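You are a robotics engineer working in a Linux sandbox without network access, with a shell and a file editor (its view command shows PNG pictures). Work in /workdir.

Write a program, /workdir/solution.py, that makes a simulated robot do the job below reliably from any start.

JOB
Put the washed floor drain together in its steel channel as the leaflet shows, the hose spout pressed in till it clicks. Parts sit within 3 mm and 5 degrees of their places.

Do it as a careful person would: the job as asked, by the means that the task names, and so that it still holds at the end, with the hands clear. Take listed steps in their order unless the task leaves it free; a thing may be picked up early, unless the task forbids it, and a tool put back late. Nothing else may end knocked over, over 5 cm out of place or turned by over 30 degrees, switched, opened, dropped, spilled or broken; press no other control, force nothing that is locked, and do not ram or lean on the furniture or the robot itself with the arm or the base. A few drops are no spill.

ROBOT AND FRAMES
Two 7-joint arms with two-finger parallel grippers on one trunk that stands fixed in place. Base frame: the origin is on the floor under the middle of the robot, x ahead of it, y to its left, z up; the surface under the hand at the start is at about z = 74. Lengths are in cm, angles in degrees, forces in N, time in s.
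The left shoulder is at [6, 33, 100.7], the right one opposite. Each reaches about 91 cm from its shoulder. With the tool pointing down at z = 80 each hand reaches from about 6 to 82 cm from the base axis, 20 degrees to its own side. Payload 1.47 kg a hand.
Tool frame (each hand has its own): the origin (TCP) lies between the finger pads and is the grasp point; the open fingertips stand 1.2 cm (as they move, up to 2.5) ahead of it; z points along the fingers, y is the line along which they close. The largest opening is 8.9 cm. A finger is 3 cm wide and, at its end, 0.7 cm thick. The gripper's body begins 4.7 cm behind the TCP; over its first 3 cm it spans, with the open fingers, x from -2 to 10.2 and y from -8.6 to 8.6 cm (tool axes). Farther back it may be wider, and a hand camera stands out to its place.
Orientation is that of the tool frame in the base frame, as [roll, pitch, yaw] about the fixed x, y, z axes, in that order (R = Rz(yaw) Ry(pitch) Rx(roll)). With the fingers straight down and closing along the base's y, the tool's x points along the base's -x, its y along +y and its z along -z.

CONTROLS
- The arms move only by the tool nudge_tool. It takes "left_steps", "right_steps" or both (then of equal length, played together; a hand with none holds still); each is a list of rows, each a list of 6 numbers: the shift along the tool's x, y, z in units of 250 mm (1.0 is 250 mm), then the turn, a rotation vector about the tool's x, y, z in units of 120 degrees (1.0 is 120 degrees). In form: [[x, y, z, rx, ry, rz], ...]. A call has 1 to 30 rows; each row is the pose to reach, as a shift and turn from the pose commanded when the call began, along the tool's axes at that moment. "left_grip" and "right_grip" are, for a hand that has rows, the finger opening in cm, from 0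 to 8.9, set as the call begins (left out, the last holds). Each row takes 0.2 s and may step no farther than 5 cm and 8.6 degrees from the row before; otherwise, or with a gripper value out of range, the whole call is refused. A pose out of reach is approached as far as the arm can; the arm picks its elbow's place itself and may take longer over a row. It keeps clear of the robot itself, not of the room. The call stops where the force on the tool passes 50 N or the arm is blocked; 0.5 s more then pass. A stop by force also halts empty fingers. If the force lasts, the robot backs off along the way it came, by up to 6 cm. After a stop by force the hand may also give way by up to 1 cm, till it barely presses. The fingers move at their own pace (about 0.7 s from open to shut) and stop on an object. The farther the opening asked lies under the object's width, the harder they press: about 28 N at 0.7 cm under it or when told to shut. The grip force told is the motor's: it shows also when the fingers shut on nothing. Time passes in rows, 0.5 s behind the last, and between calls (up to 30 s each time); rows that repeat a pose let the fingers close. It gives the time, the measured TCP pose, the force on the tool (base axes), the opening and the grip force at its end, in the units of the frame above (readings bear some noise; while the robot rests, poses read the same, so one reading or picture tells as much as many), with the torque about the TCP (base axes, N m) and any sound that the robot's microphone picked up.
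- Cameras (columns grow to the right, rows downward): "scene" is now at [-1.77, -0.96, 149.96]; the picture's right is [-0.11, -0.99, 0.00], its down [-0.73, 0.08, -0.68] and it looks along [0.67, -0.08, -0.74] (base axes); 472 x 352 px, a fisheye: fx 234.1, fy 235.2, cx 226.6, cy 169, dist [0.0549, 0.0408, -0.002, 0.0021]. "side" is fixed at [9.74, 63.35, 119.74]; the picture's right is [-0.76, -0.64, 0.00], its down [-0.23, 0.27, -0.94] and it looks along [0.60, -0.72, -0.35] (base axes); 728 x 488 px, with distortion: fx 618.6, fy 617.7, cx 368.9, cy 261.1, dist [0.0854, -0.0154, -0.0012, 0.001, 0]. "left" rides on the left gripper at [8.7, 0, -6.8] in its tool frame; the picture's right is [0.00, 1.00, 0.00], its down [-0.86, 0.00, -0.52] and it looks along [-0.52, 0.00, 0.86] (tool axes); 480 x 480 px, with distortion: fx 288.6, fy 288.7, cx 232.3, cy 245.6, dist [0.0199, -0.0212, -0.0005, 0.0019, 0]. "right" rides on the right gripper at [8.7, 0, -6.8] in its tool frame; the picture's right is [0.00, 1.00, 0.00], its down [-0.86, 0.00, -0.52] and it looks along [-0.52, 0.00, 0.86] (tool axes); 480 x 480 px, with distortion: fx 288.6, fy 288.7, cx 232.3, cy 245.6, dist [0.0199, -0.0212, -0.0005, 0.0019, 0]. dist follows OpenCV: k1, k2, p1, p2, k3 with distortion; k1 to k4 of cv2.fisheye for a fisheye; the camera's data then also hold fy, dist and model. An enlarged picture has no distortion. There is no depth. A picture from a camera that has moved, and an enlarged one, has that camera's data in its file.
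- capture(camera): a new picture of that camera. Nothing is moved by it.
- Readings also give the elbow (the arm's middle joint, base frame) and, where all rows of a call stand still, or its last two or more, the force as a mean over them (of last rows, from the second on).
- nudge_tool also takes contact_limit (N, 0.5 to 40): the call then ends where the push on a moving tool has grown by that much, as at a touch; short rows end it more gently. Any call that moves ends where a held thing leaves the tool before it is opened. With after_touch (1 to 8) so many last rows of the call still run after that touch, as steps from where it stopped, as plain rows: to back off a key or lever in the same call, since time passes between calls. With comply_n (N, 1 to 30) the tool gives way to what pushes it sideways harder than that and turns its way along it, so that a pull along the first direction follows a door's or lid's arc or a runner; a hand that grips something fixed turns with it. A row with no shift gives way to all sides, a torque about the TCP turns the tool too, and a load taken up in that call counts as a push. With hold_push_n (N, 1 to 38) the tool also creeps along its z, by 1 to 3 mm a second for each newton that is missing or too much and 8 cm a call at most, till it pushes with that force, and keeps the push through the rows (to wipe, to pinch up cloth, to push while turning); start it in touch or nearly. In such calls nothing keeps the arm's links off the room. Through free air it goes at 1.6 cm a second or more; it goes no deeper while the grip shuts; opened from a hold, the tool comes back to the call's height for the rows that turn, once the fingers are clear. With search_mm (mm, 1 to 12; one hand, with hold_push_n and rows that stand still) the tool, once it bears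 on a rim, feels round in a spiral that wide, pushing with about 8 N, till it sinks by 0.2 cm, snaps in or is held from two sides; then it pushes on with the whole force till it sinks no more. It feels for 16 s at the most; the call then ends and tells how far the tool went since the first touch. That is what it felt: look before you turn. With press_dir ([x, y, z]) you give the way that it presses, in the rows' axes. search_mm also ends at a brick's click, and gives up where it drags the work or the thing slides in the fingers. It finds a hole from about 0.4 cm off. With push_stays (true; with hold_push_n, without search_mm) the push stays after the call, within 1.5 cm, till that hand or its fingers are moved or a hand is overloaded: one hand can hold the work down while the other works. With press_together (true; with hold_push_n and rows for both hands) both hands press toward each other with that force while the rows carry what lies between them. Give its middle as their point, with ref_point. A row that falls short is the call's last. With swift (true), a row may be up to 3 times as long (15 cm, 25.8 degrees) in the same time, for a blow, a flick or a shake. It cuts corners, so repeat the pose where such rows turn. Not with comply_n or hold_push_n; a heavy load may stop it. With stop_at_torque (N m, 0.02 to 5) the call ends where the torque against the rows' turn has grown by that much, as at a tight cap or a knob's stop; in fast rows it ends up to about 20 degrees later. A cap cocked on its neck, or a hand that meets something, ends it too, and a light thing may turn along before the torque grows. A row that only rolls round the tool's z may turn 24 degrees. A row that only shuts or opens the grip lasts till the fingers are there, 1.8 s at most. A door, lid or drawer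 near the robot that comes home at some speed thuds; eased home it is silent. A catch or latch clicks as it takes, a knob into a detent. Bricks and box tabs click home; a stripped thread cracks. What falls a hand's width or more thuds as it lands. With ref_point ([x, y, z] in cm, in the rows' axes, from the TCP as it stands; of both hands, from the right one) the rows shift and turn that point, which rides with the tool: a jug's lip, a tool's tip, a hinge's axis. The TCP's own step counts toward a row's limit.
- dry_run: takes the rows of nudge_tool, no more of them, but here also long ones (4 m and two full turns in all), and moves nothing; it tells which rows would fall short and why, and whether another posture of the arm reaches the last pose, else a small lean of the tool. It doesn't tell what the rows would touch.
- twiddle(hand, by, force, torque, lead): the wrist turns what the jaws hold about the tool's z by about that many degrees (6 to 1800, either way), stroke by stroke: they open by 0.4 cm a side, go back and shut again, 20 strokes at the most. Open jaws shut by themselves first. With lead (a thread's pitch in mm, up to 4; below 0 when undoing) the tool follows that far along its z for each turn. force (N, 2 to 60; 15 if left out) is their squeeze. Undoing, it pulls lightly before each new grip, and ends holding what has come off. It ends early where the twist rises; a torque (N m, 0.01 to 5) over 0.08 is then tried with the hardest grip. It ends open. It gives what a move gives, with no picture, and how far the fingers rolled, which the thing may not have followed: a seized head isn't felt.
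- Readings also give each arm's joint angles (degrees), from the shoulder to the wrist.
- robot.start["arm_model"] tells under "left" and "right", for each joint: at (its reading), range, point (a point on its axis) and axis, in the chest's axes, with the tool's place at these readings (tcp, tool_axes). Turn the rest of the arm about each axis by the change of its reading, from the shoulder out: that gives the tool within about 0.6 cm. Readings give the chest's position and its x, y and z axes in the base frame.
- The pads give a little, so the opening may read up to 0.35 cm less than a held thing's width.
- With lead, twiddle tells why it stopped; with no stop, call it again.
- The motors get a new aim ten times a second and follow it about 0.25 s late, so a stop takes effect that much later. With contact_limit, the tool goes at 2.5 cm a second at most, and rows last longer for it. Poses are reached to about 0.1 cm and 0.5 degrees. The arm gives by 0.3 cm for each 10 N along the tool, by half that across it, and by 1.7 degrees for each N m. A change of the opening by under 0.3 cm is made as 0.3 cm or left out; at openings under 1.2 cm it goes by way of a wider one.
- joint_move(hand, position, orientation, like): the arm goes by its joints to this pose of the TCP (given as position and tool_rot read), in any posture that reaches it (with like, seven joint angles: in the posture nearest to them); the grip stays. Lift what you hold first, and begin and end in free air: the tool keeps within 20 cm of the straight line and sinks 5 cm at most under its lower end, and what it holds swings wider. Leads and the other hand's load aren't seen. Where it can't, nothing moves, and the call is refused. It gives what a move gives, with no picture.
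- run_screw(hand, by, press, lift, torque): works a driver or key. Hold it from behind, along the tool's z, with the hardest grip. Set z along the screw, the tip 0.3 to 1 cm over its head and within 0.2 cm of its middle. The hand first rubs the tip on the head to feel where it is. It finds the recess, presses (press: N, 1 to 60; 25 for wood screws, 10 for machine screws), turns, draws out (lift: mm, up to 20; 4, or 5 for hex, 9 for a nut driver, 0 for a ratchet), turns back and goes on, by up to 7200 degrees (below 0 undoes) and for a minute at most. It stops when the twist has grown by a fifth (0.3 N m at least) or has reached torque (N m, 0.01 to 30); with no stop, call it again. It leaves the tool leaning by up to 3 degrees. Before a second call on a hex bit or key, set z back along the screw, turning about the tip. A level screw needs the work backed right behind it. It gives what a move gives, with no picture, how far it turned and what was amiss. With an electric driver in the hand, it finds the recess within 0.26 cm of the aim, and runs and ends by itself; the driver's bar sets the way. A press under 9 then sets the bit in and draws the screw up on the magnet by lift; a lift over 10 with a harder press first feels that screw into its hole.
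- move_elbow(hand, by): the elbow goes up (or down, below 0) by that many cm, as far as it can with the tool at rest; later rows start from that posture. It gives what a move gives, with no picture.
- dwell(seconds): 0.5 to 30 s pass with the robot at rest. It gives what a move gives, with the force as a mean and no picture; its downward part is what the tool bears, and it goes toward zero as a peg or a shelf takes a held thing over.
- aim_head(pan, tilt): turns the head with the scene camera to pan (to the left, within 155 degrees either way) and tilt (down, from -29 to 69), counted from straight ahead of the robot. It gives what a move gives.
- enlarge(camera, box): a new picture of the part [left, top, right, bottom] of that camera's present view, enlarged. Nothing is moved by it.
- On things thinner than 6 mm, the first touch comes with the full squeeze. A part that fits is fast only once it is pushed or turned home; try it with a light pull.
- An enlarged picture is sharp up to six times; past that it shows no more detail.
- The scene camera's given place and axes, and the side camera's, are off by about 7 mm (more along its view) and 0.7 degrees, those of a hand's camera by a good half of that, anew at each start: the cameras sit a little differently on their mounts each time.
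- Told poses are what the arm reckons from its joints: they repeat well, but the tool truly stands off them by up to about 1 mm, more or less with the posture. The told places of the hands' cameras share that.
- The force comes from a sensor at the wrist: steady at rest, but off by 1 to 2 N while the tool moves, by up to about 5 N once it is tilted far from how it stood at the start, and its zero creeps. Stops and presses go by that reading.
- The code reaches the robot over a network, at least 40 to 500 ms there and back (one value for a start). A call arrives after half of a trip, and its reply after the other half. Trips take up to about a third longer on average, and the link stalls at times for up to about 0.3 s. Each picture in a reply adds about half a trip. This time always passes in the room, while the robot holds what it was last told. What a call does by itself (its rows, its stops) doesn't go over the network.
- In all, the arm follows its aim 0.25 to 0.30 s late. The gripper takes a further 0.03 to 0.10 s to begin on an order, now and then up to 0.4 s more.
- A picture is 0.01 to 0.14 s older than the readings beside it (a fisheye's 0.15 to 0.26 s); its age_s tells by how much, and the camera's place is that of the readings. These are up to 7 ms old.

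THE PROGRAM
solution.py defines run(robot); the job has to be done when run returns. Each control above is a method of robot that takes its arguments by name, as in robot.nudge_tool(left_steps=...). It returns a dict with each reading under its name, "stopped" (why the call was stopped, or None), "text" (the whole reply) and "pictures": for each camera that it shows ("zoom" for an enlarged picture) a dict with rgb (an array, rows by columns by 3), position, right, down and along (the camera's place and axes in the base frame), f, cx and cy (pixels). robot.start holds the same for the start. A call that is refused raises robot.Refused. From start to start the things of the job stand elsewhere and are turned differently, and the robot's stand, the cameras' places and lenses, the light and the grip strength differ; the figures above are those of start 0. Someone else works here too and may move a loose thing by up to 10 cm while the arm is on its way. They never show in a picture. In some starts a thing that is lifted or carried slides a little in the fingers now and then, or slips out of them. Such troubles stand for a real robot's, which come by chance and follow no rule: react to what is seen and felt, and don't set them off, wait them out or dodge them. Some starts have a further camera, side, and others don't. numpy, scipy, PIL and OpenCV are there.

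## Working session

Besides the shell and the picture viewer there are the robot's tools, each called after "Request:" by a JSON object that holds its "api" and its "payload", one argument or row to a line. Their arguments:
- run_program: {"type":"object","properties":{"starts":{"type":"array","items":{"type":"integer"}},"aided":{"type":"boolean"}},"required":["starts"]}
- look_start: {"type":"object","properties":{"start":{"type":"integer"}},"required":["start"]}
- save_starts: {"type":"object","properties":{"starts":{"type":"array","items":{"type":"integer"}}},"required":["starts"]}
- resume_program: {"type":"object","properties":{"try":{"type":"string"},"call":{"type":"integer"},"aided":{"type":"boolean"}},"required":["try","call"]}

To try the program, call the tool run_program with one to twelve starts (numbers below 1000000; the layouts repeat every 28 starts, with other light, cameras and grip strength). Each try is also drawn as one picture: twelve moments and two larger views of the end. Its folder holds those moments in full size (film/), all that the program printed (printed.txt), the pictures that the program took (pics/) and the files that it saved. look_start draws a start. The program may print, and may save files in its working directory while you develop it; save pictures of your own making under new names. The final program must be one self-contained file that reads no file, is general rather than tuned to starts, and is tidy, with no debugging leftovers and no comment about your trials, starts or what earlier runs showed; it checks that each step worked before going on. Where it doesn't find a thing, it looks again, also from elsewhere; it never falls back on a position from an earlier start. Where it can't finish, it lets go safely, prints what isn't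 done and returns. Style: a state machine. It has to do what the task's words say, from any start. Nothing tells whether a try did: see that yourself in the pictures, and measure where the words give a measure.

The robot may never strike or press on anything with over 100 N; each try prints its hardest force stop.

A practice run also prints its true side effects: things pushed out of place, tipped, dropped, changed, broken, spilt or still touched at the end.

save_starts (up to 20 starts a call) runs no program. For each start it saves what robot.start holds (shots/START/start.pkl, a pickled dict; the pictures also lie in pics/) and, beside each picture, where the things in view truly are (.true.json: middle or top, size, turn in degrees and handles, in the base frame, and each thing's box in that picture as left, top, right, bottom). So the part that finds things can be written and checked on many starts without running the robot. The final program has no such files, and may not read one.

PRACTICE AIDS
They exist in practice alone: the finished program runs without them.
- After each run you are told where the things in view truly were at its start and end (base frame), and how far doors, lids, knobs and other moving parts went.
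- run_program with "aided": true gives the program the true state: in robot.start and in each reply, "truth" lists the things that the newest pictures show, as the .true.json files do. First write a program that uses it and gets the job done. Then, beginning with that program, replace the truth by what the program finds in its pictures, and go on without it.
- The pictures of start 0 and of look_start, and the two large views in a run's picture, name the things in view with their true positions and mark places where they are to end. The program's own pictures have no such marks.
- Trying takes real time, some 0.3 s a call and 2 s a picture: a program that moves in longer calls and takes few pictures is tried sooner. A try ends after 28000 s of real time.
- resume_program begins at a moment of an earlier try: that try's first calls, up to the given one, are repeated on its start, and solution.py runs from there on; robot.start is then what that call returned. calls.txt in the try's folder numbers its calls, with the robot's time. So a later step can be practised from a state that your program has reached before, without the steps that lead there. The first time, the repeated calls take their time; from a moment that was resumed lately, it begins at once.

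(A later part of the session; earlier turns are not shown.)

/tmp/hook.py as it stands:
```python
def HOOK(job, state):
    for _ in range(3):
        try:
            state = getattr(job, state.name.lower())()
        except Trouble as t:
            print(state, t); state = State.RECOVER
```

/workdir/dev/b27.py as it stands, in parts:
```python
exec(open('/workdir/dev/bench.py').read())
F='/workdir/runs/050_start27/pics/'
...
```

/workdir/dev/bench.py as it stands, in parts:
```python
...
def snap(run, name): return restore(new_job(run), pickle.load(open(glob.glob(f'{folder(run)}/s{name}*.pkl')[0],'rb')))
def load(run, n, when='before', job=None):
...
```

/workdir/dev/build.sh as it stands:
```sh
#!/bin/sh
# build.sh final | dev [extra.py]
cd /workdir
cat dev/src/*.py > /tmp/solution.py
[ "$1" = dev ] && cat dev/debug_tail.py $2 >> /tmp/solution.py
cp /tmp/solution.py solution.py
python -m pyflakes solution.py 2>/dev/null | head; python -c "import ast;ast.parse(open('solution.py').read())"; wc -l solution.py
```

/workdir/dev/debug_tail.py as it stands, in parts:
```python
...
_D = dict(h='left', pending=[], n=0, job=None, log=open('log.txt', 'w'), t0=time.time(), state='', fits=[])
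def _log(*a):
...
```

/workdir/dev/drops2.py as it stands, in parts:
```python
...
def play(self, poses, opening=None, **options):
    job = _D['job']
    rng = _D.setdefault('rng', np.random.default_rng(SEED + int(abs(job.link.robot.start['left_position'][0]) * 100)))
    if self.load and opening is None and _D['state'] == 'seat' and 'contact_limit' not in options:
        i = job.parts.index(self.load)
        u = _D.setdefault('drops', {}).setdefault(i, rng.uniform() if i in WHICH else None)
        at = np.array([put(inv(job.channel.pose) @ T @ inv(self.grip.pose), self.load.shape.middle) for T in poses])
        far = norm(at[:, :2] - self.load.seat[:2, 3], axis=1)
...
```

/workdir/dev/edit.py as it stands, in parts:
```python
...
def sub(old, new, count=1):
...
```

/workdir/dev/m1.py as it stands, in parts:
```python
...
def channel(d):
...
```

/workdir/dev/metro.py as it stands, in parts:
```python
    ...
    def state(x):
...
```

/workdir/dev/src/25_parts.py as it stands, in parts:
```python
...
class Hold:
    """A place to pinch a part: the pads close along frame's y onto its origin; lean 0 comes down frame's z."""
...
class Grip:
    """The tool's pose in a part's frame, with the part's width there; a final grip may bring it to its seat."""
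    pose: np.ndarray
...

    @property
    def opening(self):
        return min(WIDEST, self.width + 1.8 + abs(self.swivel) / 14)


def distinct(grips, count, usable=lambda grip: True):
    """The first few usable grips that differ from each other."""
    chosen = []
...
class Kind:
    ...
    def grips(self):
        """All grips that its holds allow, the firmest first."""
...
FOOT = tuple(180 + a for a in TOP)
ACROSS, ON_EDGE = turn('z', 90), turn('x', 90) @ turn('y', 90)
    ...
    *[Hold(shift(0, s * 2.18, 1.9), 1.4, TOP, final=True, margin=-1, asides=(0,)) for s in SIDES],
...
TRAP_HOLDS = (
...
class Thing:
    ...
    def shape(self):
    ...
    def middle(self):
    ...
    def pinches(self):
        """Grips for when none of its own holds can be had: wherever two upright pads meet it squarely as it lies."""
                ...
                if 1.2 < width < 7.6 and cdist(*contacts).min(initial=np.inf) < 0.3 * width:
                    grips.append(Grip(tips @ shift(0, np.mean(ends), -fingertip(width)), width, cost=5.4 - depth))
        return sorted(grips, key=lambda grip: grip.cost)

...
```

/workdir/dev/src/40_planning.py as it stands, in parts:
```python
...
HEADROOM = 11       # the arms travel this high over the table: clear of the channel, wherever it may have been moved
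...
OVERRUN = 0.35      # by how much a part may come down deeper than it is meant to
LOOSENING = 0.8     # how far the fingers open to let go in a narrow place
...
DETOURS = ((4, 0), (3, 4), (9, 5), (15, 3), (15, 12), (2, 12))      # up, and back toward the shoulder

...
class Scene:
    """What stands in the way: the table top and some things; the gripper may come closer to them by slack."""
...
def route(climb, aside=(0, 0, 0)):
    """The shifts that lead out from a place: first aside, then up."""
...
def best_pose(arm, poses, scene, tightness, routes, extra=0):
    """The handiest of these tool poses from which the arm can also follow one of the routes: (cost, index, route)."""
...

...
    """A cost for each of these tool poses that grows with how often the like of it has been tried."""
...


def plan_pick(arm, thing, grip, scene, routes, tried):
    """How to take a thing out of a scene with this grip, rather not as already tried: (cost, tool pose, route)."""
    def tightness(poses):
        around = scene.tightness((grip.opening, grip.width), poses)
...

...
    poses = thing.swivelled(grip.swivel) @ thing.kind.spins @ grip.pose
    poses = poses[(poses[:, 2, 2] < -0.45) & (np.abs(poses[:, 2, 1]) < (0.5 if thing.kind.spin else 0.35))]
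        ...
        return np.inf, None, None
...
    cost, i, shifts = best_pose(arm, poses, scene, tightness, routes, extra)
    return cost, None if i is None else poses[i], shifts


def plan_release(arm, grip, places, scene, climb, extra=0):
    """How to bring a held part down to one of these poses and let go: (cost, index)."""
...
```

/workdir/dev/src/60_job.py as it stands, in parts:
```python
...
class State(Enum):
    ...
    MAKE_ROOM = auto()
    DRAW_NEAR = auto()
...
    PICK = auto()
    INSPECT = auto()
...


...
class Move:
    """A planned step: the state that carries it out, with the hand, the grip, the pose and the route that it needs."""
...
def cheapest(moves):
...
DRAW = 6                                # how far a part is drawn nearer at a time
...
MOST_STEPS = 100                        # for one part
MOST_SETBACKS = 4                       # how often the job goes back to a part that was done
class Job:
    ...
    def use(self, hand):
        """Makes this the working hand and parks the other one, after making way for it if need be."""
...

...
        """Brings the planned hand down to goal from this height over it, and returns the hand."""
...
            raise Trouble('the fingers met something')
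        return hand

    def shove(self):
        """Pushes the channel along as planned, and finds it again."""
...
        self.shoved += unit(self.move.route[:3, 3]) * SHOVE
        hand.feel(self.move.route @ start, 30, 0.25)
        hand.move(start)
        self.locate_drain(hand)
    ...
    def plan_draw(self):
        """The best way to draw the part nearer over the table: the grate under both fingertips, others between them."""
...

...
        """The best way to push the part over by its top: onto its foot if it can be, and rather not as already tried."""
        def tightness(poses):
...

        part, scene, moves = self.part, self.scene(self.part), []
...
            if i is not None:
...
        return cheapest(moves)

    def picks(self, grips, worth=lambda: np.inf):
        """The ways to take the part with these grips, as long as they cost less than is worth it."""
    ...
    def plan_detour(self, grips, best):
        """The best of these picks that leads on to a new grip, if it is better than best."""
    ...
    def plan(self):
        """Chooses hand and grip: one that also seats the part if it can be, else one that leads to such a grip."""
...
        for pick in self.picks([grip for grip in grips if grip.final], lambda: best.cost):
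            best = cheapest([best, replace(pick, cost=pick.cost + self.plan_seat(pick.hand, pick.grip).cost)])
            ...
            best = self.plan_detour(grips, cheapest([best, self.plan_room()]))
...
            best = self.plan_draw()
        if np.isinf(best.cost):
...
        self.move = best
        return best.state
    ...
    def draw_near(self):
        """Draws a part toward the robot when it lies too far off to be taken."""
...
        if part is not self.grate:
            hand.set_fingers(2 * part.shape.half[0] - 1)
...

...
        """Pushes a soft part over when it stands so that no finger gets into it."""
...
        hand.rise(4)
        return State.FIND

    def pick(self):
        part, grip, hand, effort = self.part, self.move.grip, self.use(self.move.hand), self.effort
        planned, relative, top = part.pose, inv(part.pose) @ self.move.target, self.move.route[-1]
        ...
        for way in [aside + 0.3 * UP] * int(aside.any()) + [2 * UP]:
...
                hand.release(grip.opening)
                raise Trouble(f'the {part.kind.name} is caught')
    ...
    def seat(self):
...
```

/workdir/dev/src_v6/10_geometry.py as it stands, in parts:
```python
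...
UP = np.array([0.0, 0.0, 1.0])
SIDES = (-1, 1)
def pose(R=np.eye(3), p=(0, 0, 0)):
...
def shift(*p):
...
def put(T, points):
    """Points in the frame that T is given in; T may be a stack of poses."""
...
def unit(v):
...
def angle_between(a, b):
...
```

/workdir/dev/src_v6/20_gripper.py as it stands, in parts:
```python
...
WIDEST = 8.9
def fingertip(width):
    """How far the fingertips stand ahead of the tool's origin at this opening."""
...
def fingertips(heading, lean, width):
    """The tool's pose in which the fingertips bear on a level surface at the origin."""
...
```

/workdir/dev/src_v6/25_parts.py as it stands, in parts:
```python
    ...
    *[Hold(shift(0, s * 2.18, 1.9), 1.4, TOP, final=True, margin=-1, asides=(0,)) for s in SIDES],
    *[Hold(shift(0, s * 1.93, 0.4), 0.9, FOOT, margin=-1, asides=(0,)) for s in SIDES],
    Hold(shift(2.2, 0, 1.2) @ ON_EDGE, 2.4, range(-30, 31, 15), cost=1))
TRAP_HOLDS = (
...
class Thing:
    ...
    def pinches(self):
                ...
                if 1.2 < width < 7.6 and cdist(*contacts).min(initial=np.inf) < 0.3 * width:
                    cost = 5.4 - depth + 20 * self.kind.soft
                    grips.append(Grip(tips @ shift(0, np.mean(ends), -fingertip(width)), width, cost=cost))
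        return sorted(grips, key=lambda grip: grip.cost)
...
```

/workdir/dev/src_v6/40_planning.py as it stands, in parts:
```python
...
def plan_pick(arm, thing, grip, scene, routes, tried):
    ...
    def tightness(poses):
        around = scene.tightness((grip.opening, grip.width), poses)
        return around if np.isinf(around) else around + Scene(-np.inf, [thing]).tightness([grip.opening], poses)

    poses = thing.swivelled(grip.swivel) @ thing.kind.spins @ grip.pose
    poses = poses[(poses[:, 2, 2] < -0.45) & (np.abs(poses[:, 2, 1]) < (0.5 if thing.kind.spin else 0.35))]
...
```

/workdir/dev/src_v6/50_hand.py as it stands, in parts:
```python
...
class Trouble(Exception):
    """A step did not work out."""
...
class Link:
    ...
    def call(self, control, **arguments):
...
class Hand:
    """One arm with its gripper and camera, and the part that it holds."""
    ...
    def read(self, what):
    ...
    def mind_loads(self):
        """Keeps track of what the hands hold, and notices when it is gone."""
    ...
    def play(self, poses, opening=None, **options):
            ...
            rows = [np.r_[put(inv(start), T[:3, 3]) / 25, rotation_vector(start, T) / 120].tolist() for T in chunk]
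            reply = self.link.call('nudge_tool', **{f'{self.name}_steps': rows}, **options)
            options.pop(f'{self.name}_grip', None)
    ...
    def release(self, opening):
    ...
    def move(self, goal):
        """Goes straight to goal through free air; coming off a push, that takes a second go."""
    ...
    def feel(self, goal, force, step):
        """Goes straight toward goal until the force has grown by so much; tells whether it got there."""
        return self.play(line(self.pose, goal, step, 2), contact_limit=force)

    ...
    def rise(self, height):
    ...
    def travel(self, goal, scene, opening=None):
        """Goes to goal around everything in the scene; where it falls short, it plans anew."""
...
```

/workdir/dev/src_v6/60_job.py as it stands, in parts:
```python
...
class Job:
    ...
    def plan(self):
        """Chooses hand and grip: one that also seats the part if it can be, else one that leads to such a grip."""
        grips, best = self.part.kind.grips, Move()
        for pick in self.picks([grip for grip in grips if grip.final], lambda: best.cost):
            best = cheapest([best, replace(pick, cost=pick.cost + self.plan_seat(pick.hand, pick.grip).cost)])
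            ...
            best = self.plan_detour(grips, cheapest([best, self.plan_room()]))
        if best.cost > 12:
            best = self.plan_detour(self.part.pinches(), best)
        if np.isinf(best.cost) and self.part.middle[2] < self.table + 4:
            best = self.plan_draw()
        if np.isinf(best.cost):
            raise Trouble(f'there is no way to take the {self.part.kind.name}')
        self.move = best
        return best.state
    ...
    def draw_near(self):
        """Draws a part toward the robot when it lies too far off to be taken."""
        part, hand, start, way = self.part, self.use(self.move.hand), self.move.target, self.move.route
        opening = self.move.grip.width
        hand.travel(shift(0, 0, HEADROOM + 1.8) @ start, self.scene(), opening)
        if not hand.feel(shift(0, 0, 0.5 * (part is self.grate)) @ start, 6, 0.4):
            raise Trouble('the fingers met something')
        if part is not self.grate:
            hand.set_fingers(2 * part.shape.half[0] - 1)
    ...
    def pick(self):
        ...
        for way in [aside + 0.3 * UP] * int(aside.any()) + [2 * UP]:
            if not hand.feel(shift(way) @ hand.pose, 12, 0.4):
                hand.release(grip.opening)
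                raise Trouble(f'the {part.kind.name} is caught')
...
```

```bash
cd /workdir; diff -rq dev/src dev/src_v5; rm -rf dev/src_v6; cp -r dev/src dev/src_v6
cat > /tmp/e.py <<'E'
exec(open('/workdir/dev/edit.py').read())
sub("""    *[Hold(shift(0, s * 1.93, 0.4), 0.9, FOOT, margin=-1, asides=(0,)) for s in SIDES],
    Hold(shift(2.2, 0, 1.2) @ ON_EDGE, 2.4, range(-30, 31, 15), cost=1))""",
"""    *[Hold(shift(0, s * 1.93, 0.4), 0.9, FOOT, margin=-1, asides=(0,)) for s in SIDES])""")
sub("""                    cost = 5.4 - depth + 20 * self.kind.soft
                    grips.append(Grip(tips @ shift(0, np.mean(ends), -fingertip(width)), width, cost=cost))""",
"""                    grips.append(Grip(tips @ shift(0, np.mean(ends), -fingertip(width)), width, cost=5.4 - depth))""")
sub("""    @property
    def top(self):""", """    @property
    def askew(self):
        \"\"\"Whether it lies neither on its foot nor on its head.\"\"\"
        return 20 < angle_between(self.pose[:3, 2], UP) < 160

    @property
    def top(self):""")
sub("""        return around if np.isinf(around) else around + Scene(-np.inf, [thing]).tightness([grip.opening], poses)

""", """        return around if np.isinf(around) else around + itself.tightness([grip.opening], poses)

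    itself = Scene(-np.inf, [thing], BRUSH * (thing.kind.soft and thing.askew))
""")
sub("""LOOSENING = 0.8     # how far the fingers open to let go in a narrow place
""", """LOOSENING = 0.8     # how far the fingers open to let go in a narrow place
BRUSH = 0.22        # how much closer than to other things they may come to a soft part that lies askew
""")
sub("""    DRAW_NEAR = auto()
""", """    DRAW_NEAR = auto()
    TOPPLE = auto()
""")
sub("""MOST_STEPS = 100 """, """NARROW = 1.3                            # the opening at which the fingers push a part over
MOST_STEPS = 100 """)
sub("""    def shove(self):
        \"\"\"Pushes the channel along as planned, and finds it again.\"\"\"
        hand, start = self.use(self.move.hand), self.move.target
        hand.travel(shift(0, 0, 6) @ start, self.scene(), WIDEST)
        if not hand.feel(start, 6, 0.4):
            raise Trouble('the fingers met something')
""", """    def reach_down(self, goal, height, opening):
        \"\"\"Brings the planned hand down to goal from this height over it, and returns the hand.\"\"\"
        hand = self.use(self.move.hand)
        hand.travel(shift(0, 0, height) @ goal, self.scene(), opening)
        if not hand.feel(goal, 6, 0.4):
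            raise Trouble('the fingers met something')
        return hand

    def shove(self):
        \"\"\"Pushes the channel along as planned, and finds it again.\"\"\"
        start = self.move.target
        hand = self.reach_down(start, 6, WIDEST)
""")
sub("""        part, hand, start, way = self.part, self.use(self.move.hand), self.move.target, self.move.route
        opening = self.move.grip.width
        hand.travel(shift(0, 0, HEADROOM + 1.8) @ start, self.scene(), opening)
        if not hand.feel(shift(0, 0, 0.5 * (part is self.grate)) @ start, 6, 0.4):
            raise Trouble('the fingers met something')
""", """        part, start, way, opening = self.part, self.move.target, self.move.route, self.move.grip.width
        hand = self.reach_down(shift(0, 0, 0.5 * (part is self.grate)) @ start, HEADROOM + 1.8, opening)
""")
sub("""    def pick(self):
""", """    def topple(self):
        \"\"\"Pushes a soft part over when it stands so that no finger gets into it.\"\"\"
        start, way = self.move.target, self.move.route
        hand = self.reach_down(start, HEADROOM, NARROW)
        self.effort.picks.append(start)
        hand.feel(way @ start, 6, 0.25)
        self.part.pose = shift(way[:3, 3] / 4) @ self.part.pose
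        hand.rise(4)
        return State.FIND

    def pick(self):
""")
sub("""    def picks(self, grips, worth""", """    def plan_topple(self):
        \"\"\"The best way to push the part over by its top: onto its foot if it can be, and rather not as already tried.\"\"\"
        def tightness(poses):
            return scene.tightness([NARROW], poses) + Scene(-np.inf, [part]).tightness([NARROW], poses[:1])

        part, scene, moves = self.part, self.scene(self.part), []
        points = put(part.pose, part.shape.cloud)
        top = points[points[:, 2] > points[:, 2].max() - 0.8].mean(0)
        for hand, side, back in product(self.hands, SIDES, (2.8, 4)):
            ahead = side * unit(part.pose[:3, 2] * (1, 1, 0))
            heading, way = np.degrees(np.arctan2(ahead[1], ahead[0])), (back + 2) * ahead
            poses = np.array([shift(top - back * ahead - UP) @ fingertips(heading + swing, lean, NARROW)
                              for swing, lean in product(range(0, 360, 30), (0, 15, 30, 45))])
            routes = [np.vstack([route(4, way), route(HEADROOM)])]
            cost, i, _ = best_pose(hand.arm, poses, scene, tightness, routes, repeats(poses, self.effort.picks))
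            if i is not None:
                moves.append(Move(cost + 2 * side, State.TOPPLE, hand, None, poses[i], shift(way)))
        return cheapest(moves)

    def picks(self, grips, worth""")
sub("""    extra = 1.5 * (1 + poses[:, 2, 2])
    for T in tried:
        change = (poses - T)[:, :3]
        extra += 2.5 * (norm(change[..., 3], axis=1) < 1.5) * (norm(change[..., :3], axis=(1, 2)) < 0.6)
    cost, i, shifts = best_pose(arm, poses, scene, tightness, routes, extra)
""", """    extra = 1.5 * (1 + poses[:, 2, 2]) + repeats(poses, tried)
    cost, i, shifts = best_pose(arm, poses, scene, tightness, routes, extra)
""")
sub("""def plan_pick(arm,""", """def repeats(poses, tried):
    \"\"\"A cost for each of these tool poses that grows with how often the like of it has been tried.\"\"\"
    change = (poses - np.reshape(tried, (-1, 1, 4, 4)))[:, :, :3]
    return 2.5 * ((norm(change[..., 3], axis=2) < 1.5) & (norm(change[..., :3], axis=(2, 3)) < 0.6)).sum(0)


def plan_pick(arm,""")
sub("""        grips, best = self.part.kind.grips, Move()
""", """        part, grips, best = self.part, self.part.kind.grips, Move()
""")
sub("""        if best.cost > 12:
            best = self.plan_detour(self.part.pinches(), best)
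        if np.isinf(best.cost) and self.part.middle[2] < self.table + 4:
            best = self.plan_draw()
        if np.isinf(best.cost):
            raise Trouble(f'there is no way to take the {self.part.kind.name}')
""", """        if best.cost > 12 and not part.kind.soft:
            best = self.plan_detour(part.pinches(), best)
        if np.isinf(best.cost) and part.kind.soft and part.askew:
            best = self.plan_topple()
        if np.isinf(best.cost) and part.middle[2] < self.table + 4:
            best = self.plan_draw()
        if np.isinf(best.cost):
            raise Trouble(f'there is no way to take the {part.kind.name}')
""")
sub("""            if not hand.feel(shift(way) @ hand.pose, 12, 0.4):
                hand.release(grip.opening)""", """            goal = shift(way) @ hand.pose
            if not any(hand.feel(goal, 12, 0.4) for _ in range(3)):     # a wedged part comes free by and by
                hand.release(grip.opening)""")
E
python /tmp/e.py; dev/build.sh final; awk 'length>120{print FILENAME": "FNR}' dev/src/*.py
cat > /tmp/t38.py <<'E'
exec(open('/workdir/dev/bench.py').read())
for run,s in (('053_start12','126_plan'),('053_start13','095_plan'),('053_start13','118_plan'),('053_start13','152_plan'),('053_start13','177_plan'),('053_start13','211_plan'),('053_start13','257_plan'),('053_start13','336_plan'),('053_start13','058_plan')):
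    job=snap(run,s); p=job.part; L=inv(job.channel.pose)@p.pose; t=time.time()
    try:
        job.plan(); m=job.move
        print(run,s,put(L,p.shape.middle),L[:3,2],m.state.name,m.hand.name,'%.2f'%m.cost,'tool',(inv(job.channel.pose)@m.target)[:3,2],put(inv(job.channel.pose),m.target[:3,3]),m.grip and m.grip.width, m.route.shape==(4,4) and job.channel.pose[:3,:3].T@m.route[:3,3],'%.1fs'%(time.time()-t))
    except Trouble as e: print(run,s,put(L,p.shape.middle),L[:3,2],e)
E
python /tmp/t38.py
```

```text
Files dev/src/30_vision.py and dev/src_v5/30_vision.py differ
Files dev/src/60_job.py and dev/src_v5/60_job.py differ
2226 solution.py
dev/src/60_job.py: 466
053_start12 126_plan [ 0.51 -0.29  6.3 ] [-0.55  0.44  0.71] PICK right 2.65 tool [ 0.37 -0.17 -0.91] [0.98 1.77 9.06] 1.4 False 1.9s
053_start13 095_plan [ 0.27 -0.38  6.17] [-0.27  0.61  0.74] PICK right 1.74 tool [ 0.31 -0.39 -0.87] [1.44 0.93 9.37] 1.4 False 4.2s
053_start13 118_plan [ 0.16 -0.44  6.51] [-0.27  0.96  0.04] TOPPLE right -2.00 tool [-0. -0. -1.] [-0.67  2.59 10.49] None [ 1.29 -4.62  0.  ] 0.7s
053_start13 152_plan [ 0.11 -0.48  6.58] [-0.26  0.96  0.07] TOPPLE right -2.00 tool [-0. -0. -1.] [-0.71  2.53 10.58] None [ 1.27 -4.63  0.  ] 0.7s
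053_start13 177_plan [ 0.14 -0.54  6.48] [-0.27  0.96  0.05] TOPPLE right -2.00 tool [-0. -0. -1.] [-0.69  2.47 10.48] None [ 1.28 -4.63  0.  ] 0.7s
053_start13 211_plan [-0.02 -0.68  5.96] [ 0.27 -0.96  0.03] TOPPLE right 2.13 tool [-0. -0. -1.] [-1.    2.85  9.93] None [ 1.61 -5.78  0.  ] 0.5s
053_start13 257_plan [ 0.17 -0.61  6.56] [-0.26  0.96 -0.02] TOPPLE right -2.00 tool [-0. -0. -1.] [-0.65  2.43 10.48] None [ 1.26 -4.63  0.  ] 0.6s
053_start13 336_plan [10.96  3.69  9.95] [-0.16 -0.94  0.31] TOPPLE right -2.00 tool [-0.  0. -1.] [10.27 -0.29 14.11] None [1.01 5.91 0.  ] 1.4s
053_start13 058_plan [-18.26 -20.37   1.11] [0. 0. 1.] PICK left 2.44 tool [-0.33 -0.18 -0.93] [-16.56 -21.94   3.7 ] 1.4 False 1.6s
```

```bash
cd /workdir; cat > /tmp/e.py <<'E'
exec(open('/workdir/dev/edit.py').read())
sub("The best way to push the part over by its top: onto its foot if it can be, and rather not as already tried.","The best way to push the part over by its top, onto its foot if it can be.")
E
python /tmp/e.py
cat > dev/first_only.py <<'E'
# dev only: stops once the first part is done
_next = Job.next_part
Job.next_part = lambda self: State.END if self.parts[0].done else _next(self)
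E
python dev/resume.py 053_start13 118 plan dev/first_only.py
```

```text
2350 solution.py
/workdir/runs/053_start13
```

Request:
{"api": "resume_program", "payload": {
  "try": "053_start13",
  "call": 118,
  "aided": true
}}

```text
start 13: the program ran to its end; ended at 396 s after 68 calls; force stops 0; side effects: none; picture: runs/057_start13/film.png
truly, at the start (base frame, cm): drain channel middle [52.7, -2.9, 79.3], turned 142.0 degrees; drain seal middle [79.7, 1.7, 75.2], turned 137.0 degrees; odour trap middle [73.7, 14.3, 76.7], turned -47.0 degrees; dip tube middle [80.8, 29.4, 76.4], turned -48.0 degrees; hair basket middle [62.6, 16.8, 75.4], turned -22.0 degrees; hair comb middle [66.0, -24.0, 75.1], turned 171.0 degrees; hair comb middle [74.8, -39.8, 75.1], turned 176.0 degrees; drain grate middle [88.3, -36.5, 75.0], turned -81.0 degrees; hose spout middle [69.2, -37.1, 75.8], turned -58.0 degrees
truly, at the end (base frame, cm): drain channel middle [52.7, -2.9, 79.3], turned 142.0 degrees; drain seal middle [52.7, -2.9, 78.9], turned -178.0 degrees; odour trap middle [73.7, 14.3, 76.7], turned -47.0 degrees; dip tube middle [80.8, 29.4, 76.4], turned -48.0 degrees; hair basket middle [62.6, 16.8, 75.4], turned -22.0 degrees; hair comb middle [66.0, -24.0, 75.1], turned 171.0 degrees; hair comb middle [74.8, -39.8, 75.1], turned 176.0 degrees; drain grate middle [88.3, -36.5, 75.0], turned -81.0 degrees; hose spout middle [69.2, -37.1, 75.8], turned -58.0 degrees
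The seal sits within 0.9 mm and 0.2 degrees of its place.
Not done: odour trap, dip tube, hair basket, hair comb, hair comb, grate, hose spout
real 124 s, calls 186, pictures 18
```

```bash
cd /workdir; grep -E "^[A-Z]|TROUBLE|->|DROP|tilt| L6" runs/057_start13/log.txt | cut -c1-200; python dev/resume.py 053_start13 336 plan dev/first_only.py
```

```text
PLAN seal real 18 call 118
TOPPLE seal real 19 call 118
  c125 nudge r n28 L6 t287 [51.75 -5.36 84.52] F [0.1 0.2 0.5] w 1.27 0.1 q [ 21  21  11 111  -5  48 -33] 
  c126 nudge r n19 L6 t292 [53.62 -0.96 84.51] F [ 0.  -0.2  0.4] w 1.27 0.1 q [ 24  28  11 101  -7  52 -29] 
FIND seal real 35 call 127
    v0 0.69 0.70 0.38 0.30 0.27 0.25 J2.20 J2.22 J1.68 J1.43 J1.54 J1.49  | hannel e[ 0.12 -0.09  0.01] tilt 0/0 | seal e[ 0.03 -0.13 -0.07] tilt 10/10
    v1 0.68 0.67 0.28 0.19 J2.17 J2.17 J1.59 J0.87  | hannel e[ 0.12 -0.09  0.01] tilt 0/0 | seal e[ 0.03 -0.11 -0.03] tilt 10/10
PLAN seal real 42 call 132
  -> PICK right cost 0.49 grip [ 0.   -2.18  3.4 ] lean 0 w 1.4
PICK seal real 45 call 132
    v2 0.73  | hannel e[ 0.12 -0.09  0.01] tilt 0/0 | seal e[ 0.03 -0.15 -0.03] tilt 10/10
  c135 nudge r n10 L6 t311 [54.21 -3.54 85.44] F [0.  0.  0.5] w 3.16 0.1 q [ 24  20   6 113   5  39   9] 
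    v3 0.71  | hannel e[ 0.12 -0.09  0.01] tilt 0/0 | seal e[ 0.05 -0.1  -0.03] tilt 10/10
  c137 nudge r n10 L6 t314 [54.18 -3.52 82.5 ] F [-0.1  0.1  0.5] w 3.16 0.0 q [ 24  23   6 114   6  34   8] 
    v4 0.69  | hannel e[ 0.12 -0.09  0.01] tilt 0/0 | seal e[ 0.04 -0.09 -0.03] tilt 10/10
INSPECT seal real 59 call 142
  -> SEAT right cost 0.13 grip [1.53 1.42 3.41] lean 2 w 1.4
    v5 0.63  | hannel e[ 0.12 -0.09  0.01] tilt 0/0 | seal e[ 0.09 -0.13 -0.1 ] tilt 10/11
SEAT seal real 60 call 143
    v6 0.55 0.62  | hannel e[ 0.09 -0.12  0.04] tilt 0/0 | seal e[ 0.03 -0.08 -0.07] tilt 0/0
    v7   | hannel e[ 0.09 -0.12  0.04] tilt 0/0 | seal e[ 0.03 -0.08 -0.07] tilt 0/0
    v8 0.65  | hannel e[ 0.09 -0.12  0.04] tilt 0/0 | seal e[ 0.09 -0.08 -0.01] tilt 0/0
    v9 0.67 0.19  | hannel e[ 0.09 -0.12  0.04] tilt 0/0 | seal e[ 0.01 -0.05  0.01] tilt 0/0
CHECK seal real 79 call 155
    v10   | hannel e[ 0.09 -0.12  0.04] tilt 0/0 | seal e[ 0.01 -0.05  0.01] tilt 0/0
    v11 0.54 0.63  | hannel e[ 0.09 -0.09  0.08] tilt 0/0 | seal e[ 0.06 -0.06 -0.  ] tilt 0/0
PRESS seal real 86 call 160
    v12 0.57  | hannel e[ 0.11 -0.09  0.05] tilt 0/0 | seal e[ 0.06 -0.06 -0.  ] tilt 0/0
CHECK seal real 100 call 168
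    v13   | hannel e[ 0.11 -0.09  0.05] tilt 0/0 | seal e[ 0.11 -0.09 -0.4 ] tilt 0/5
    v14 0.53 0.64  | hannel e[ 0.04 -0.14  0.03] tilt 0/0 | seal e[ 0.12 -0.09 -0.07] tilt 5/5
PRESS seal real 105 call 173
    v15 0.57  | hannel e[ 0.11 -0.08  0.04] tilt 0/0 | seal e[ 0.12 -0.09 -0.07] tilt 5/5
CHECK seal real 119 call 181
    v16   | hannel e[ 0.11 -0.08  0.04] tilt 0/0 | seal e[ 0.1  -0.08 -0.  ] tilt 0/0
    v17 0.56 0.69  | hannel e[ 0.05 -0.14  0.03] tilt 0/0 | seal e[ 0.11 -0.08 -0.03] tilt 0/0
2350 solution.py
/workdir/runs/053_start13
```

Request:
{"api": "resume_program", "payload": {
  "try": "053_start13",
  "call": 336,
  "aided": true
}}

```text
start 13: the program ran to its end; ended at 1033 s after 87 calls; force stops 0; side effects: none; picture: runs/058_start13/film.png
truly, at the start (base frame, cm): drain channel middle [52.7, -2.9, 79.3], turned 142.0 degrees; drain seal middle [79.7, 1.7, 75.2], turned 137.0 degrees; odour trap middle [73.7, 14.3, 76.7], turned -47.0 degrees; dip tube middle [80.8, 29.4, 76.4], turned -48.0 degrees; hair basket middle [62.6, 16.8, 75.4], turned -22.0 degrees; hair comb middle [66.0, -24.0, 75.1], turned 171.0 degrees; hair comb middle [74.8, -39.8, 75.1], turned 176.0 degrees; drain grate middle [88.3, -36.5, 75.0], turned -81.0 degrees; hose spout middle [69.2, -37.1, 75.8], turned -58.0 degrees
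truly, at the end (base frame, cm): drain channel middle [52.7, -2.9, 79.3], turned 142.0 degrees; drain seal middle [52.7, -2.9, 78.9], turned 16.0 degrees; odour trap middle [73.7, 14.3, 76.7], turned -47.0 degrees; dip tube middle [80.8, 29.4, 76.4], turned -48.0 degrees; hair basket middle [62.6, 16.8, 75.4], turned -22.0 degrees; hair comb middle [66.0, -24.0, 75.1], turned 171.0 degrees; hair comb middle [74.8, -39.8, 75.1], turned 176.0 degrees; drain grate middle [88.3, -36.5, 75.0], turned -81.0 degrees; hose spout middle [69.2, -37.1, 75.8], turned -58.0 degrees
The seal sits within 0.8 mm and 0.4 degrees of its place.
Not done: odour trap, dip tube, hair basket, hair comb, hair comb, grate, hose spout
real 440 s, calls 423, pictures 20
```

```bash
cd /workdir; grep -E "^[A-Z]|TROUBLE|->|DROP|tilt| L6" runs/058_start13/log.txt | cut -c1-200; python dev/resume.py 053_start12 126 plan dev/first_only.py
```

```text
PLAN seal real 307 call 336
TOPPLE seal real 309 call 336
  c342 nudge r n28 L6 t877 [44.87  3.59 88.1 ] F [0.1 0.6 0.1] w 1.32 0.0 q [  4  23  43 109 -19  55  14] 
  c343 nudge r n24 L6 t881 [42.3   1.3  88.55] F [0.4 1.3 0.2] w 1.32 0.1 q [  0  15  46 118 -14  52  11] row 17 (right hand): TOUCH; the commanded pose now lies on the row's line, as far along as
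FIND seal real 323 call 344
    v0 0.58 0.23 0.25 0.58 0.20 0.22 J2.12 J1.45 J1.39 J2.12 J1.35 J1.36  | hannel e[ 0.07 -0.12  0.04] tilt 0/0 | seal e[ 0.08 -0.04 -0.13] tilt 71/72
    v1 0.57 0.57 0.17 0.18 J2.10 J2.11 J1.18 J1.36  | hannel e[ 0.07 -0.12  0.04] tilt 0/0 | seal e[ 0.12 -0.01 -0.01] tilt 72/72
PLAN seal real 330 call 349
TOPPLE seal real 331 call 349
  c356 nudge l n28 L6 t913 [44.6   4.36 88.3 ] F [ 0.9 -0.9 -0.4] w 1.32 0.0 q [  5   9  32 122  -6  50   4] 
  c357 nudge l n25 L6 t917 [42.32  1.18 88.36] F [ 1.  -0.6  0. ] w 1.32 0.1 q [  8  10  34 122  -7  50  10] row 18 (left hand): TOUCH; the commanded pose now lies on the row's line, as far along as 
FIND seal real 346 call 358
    v2 0.63 0.17 0.22 0.23 0.21 0.23 J1.92 J1.30 J1.23 J1.19 J1.18 J1.27  | hannel e[ 0.07 -0.12  0.04] tilt 0/0 | seal e[ 0.09 -0.1  -0.1 ] tilt 47/47
    v3 0.63 0.64 0.63 0.20 J1.96 J1.96 J1.96 J1.29  | hannel e[ 0.07 -0.12  0.04] tilt 0/0 | seal e[ 0.13 -0.13 -0.03] tilt 47/47
PLAN seal real 354 call 363
  -> PICK right cost 1.27 grip [-0.25 -2.18  3.68] lean 8 w 1.4
PICK seal real 356 call 363
    v4 0.68  | hannel e[ 0.07 -0.12  0.04] tilt 0/0 | seal e[ 0.15 -0.09 -0.03] tilt 47/47
  c370 nudge r n5 L6 t944 [44.67  0.66 89.12] F [-0.2  0.9  0.2] w 3.24 0.0 q [ 33  50  23  59 -21 113  13] 
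    v5 0.69  | hannel e[ 0.07 -0.12  0.04] tilt 0/0 | seal e[ 0.14 -0.06 -0.03] tilt 47/47
  c372 nudge r n10 L6 t947 [44.66  0.73 86.19] F [-0.1  0.8  0.4] w 3.24 0.1 q [ 33  52  22  61 -21 109  14] 
    v6 0.61  | hannel e[ 0.07 -0.12  0.04] tilt 0/0 | seal e[ 0.11 -0.   -0.04] tilt 47/45
INSPECT seal real 374 call 377
  -> SEAT right cost 0.36 grip [-0.86 -1.92  3.71] lean 8 w 1.4
    v7 0.65  | hannel e[ 0.07 -0.12  0.04] tilt 0/0 | seal e[ 0.1  -0.09 -0.1 ] tilt 46/46
SEAT seal real 375 call 378
    v8 0.55 0.62  | hannel e[ 0.08 -0.07  0.05] tilt 0/0 | seal e[ 0.11 -0.01 -0.05] tilt 0/0
    v9   | hannel e[ 0.08 -0.07  0.05] tilt 0/0 | seal e[ 0.11 -0.11 -0.05] tilt 0/0
    v10 0.69  | hannel e[ 0.08 -0.07  0.05] tilt 0/0 | seal e[ 0.09 -0.07  0.  ] tilt 0/0
    v11 0.67 0.21  | hannel e[ 0.08 -0.07  0.05] tilt 0/0 | seal e[ 0.11 -0.04 -0.  ] tilt 0/1
CHECK seal real 397 call 391
    v12   | hannel e[ 0.08 -0.07  0.05] tilt 0/0 | seal e[ 0.11 -0.04 -0.  ] tilt 0/1
    v13 0.58 0.64  | hannel e[ 0.05 -0.15  0.03] tilt 0/0 | seal e[ 0.13 -0.06 -0.01] tilt 0/1
PRESS seal real 401 call 396
    v14 0.57  | hannel e[ 0.14 -0.11  0.02] tilt 0/0 | seal e[ 0.13 -0.06 -0.01] tilt 0/1
CHECK seal real 417 call 405
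    v15   | hannel e[ 0.14 -0.11  0.02] tilt 0/0 | seal e[ 0.14 -0.1  -0.32] tilt 0/4
    v16 0.47 0.63  | hannel e[ 0.04 -0.13  0.02] tilt 0/0 | seal e[ 0.1  -0.08 -0.03] tilt 5/4
PRESS seal real 422 call 410
    v17 0.56  | hannel e[ 0.09 -0.08  0.02] tilt 0/0 | seal e[ 0.1  -0.08 -0.03] tilt 5/4
CHECK seal real 435 call 418
    v18   | hannel e[ 0.09 -0.08  0.02] tilt 0/0 | seal e[ 0.09 -0.08 -0.02] tilt 0/0
    v19 0.55 0.68  | hannel e[ 0.04 -0.15  0.  ] tilt 0/0 | seal e[ 0.08 -0.09 -0.07] tilt 0/0
2350 solution.py
/workdir/runs/053_start12
```

Request:
{"api": "resume_program", "payload": {
  "try": "053_start12",
  "call": 126,
  "aided": true
}}

```text
start 12: the program ran to its end; ended at 393 s after 55 calls; force stops 0; side effects: none; picture: runs/059_start12/film.png
truly, at the start (base frame, cm): drain channel middle [62.5, -4.7, 79.3], turned 152.0 degrees; drain seal middle [57.0, 16.8, 75.2], turned 0.0 degrees; odour trap middle [76.1, 15.1, 76.7], turned 48.0 degrees; dip tube middle [62.9, 34.2, 76.4], turned -172.0 degrees; hair basket middle [66.8, 12.8, 75.4], turned 78.0 degrees; hair comb middle [62.5, -47.2, 75.1], turned 16.0 degrees; hair comb middle [69.3, -24.3, 75.1], turned 21.0 degrees; drain grate middle [86.0, -44.7, 75.0], turned -69.0 degrees; hose spout middle [68.5, -37.6, 75.8], turned -176.0 degrees
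truly, at the end (base frame, cm): drain channel middle [62.5, -4.7, 79.3], turned 152.0 degrees; drain seal middle [62.5, -4.7, 78.9], turned 36.0 degrees; odour trap middle [76.1, 15.1, 76.7], turned 48.0 degrees; dip tube middle [62.9, 34.2, 76.4], turned -172.0 degrees; hair basket middle [66.8, 12.8, 75.4], turned 78.0 degrees; hair comb middle [62.5, -47.2, 75.1], turned 16.0 degrees; hair comb middle [69.3, -24.3, 75.1], turned 21.0 degrees; drain grate middle [86.0, -44.7, 75.0], turned -69.0 degrees; hose spout middle [68.5, -37.6, 75.8], turned -176.0 degrees; floor drain leaflet middle [92.5, -1.9, 87.3], turned -92.0 degrees
The seal sits within 0.7 mm and 0.1 degrees of its place.
Not done: odour trap, dip tube, hair basket, hair comb, hair comb, grate, hose spout
real 234 s, calls 181, pictures 16
```

```bash
cd /workdir
cat > dev/drops3.py <<'E'
# dev only: lets the chosen parts fall several times on their way to the seat, and stops after the last of them
MAX_TROUBLES, MAX_REAL = 30, 4800
_play = Hand.play
def play(self, poses, opening=None, **options):
    job = _D['job']
    rng = _D.setdefault('rng', np.random.default_rng(SEED + int(abs(job.link.robot.start['left_position'][0]) * 100)))
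    if self.load and opening is None and _D['state'] == 'seat' and 'contact_limit' not in options:
        i = job.parts.index(self.load)
        left = _D.setdefault('drops', {}).setdefault(i, list(rng.uniform(size=TIMES)) if i in WHICH else [])
        at = np.array([put(inv(job.channel.pose) @ T @ inv(self.grip.pose), self.load.shape.middle) for T in poses])
        far = norm(at[:, :2] - self.load.seat[:2, 3], axis=1)
        u = left[0] if left else 0
        inside = np.flatnonzero(far < (0.6 if u < 0.35 else 0.6 + ((u - 0.35) / 0.65) ** 1.5 * 24))
        if left and len(inside):
            left.pop(0)
            _play(self, poses[:inside[0] + 1])
            _log('  DROP', self.load.kind.name, put(inv(job.channel.pose), self.load.middle))
            for w, n in ((min(self.width + 2, 8.9), 4), (self.asked, 4)):
                self.link.call('nudge_tool', **{self.name + '_steps': [[0] * 6] * n, self.name + '_grip': float(w)})
            self.mind_loads()
            return _play(self, poses[inside[0]:])
    return _play(self, poses, opening, **options)
Hand.play = play
_next = Job.next_part
Job.next_part = lambda self: State.END if all(p.done for p in self.parts[:max(WHICH) + 1]) else _next(self)
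SEED, WHICH, TIMES = 1, (0,), 4
E
dev/build.sh dev dev/drops3.py
```

```text
2372 solution.py
```

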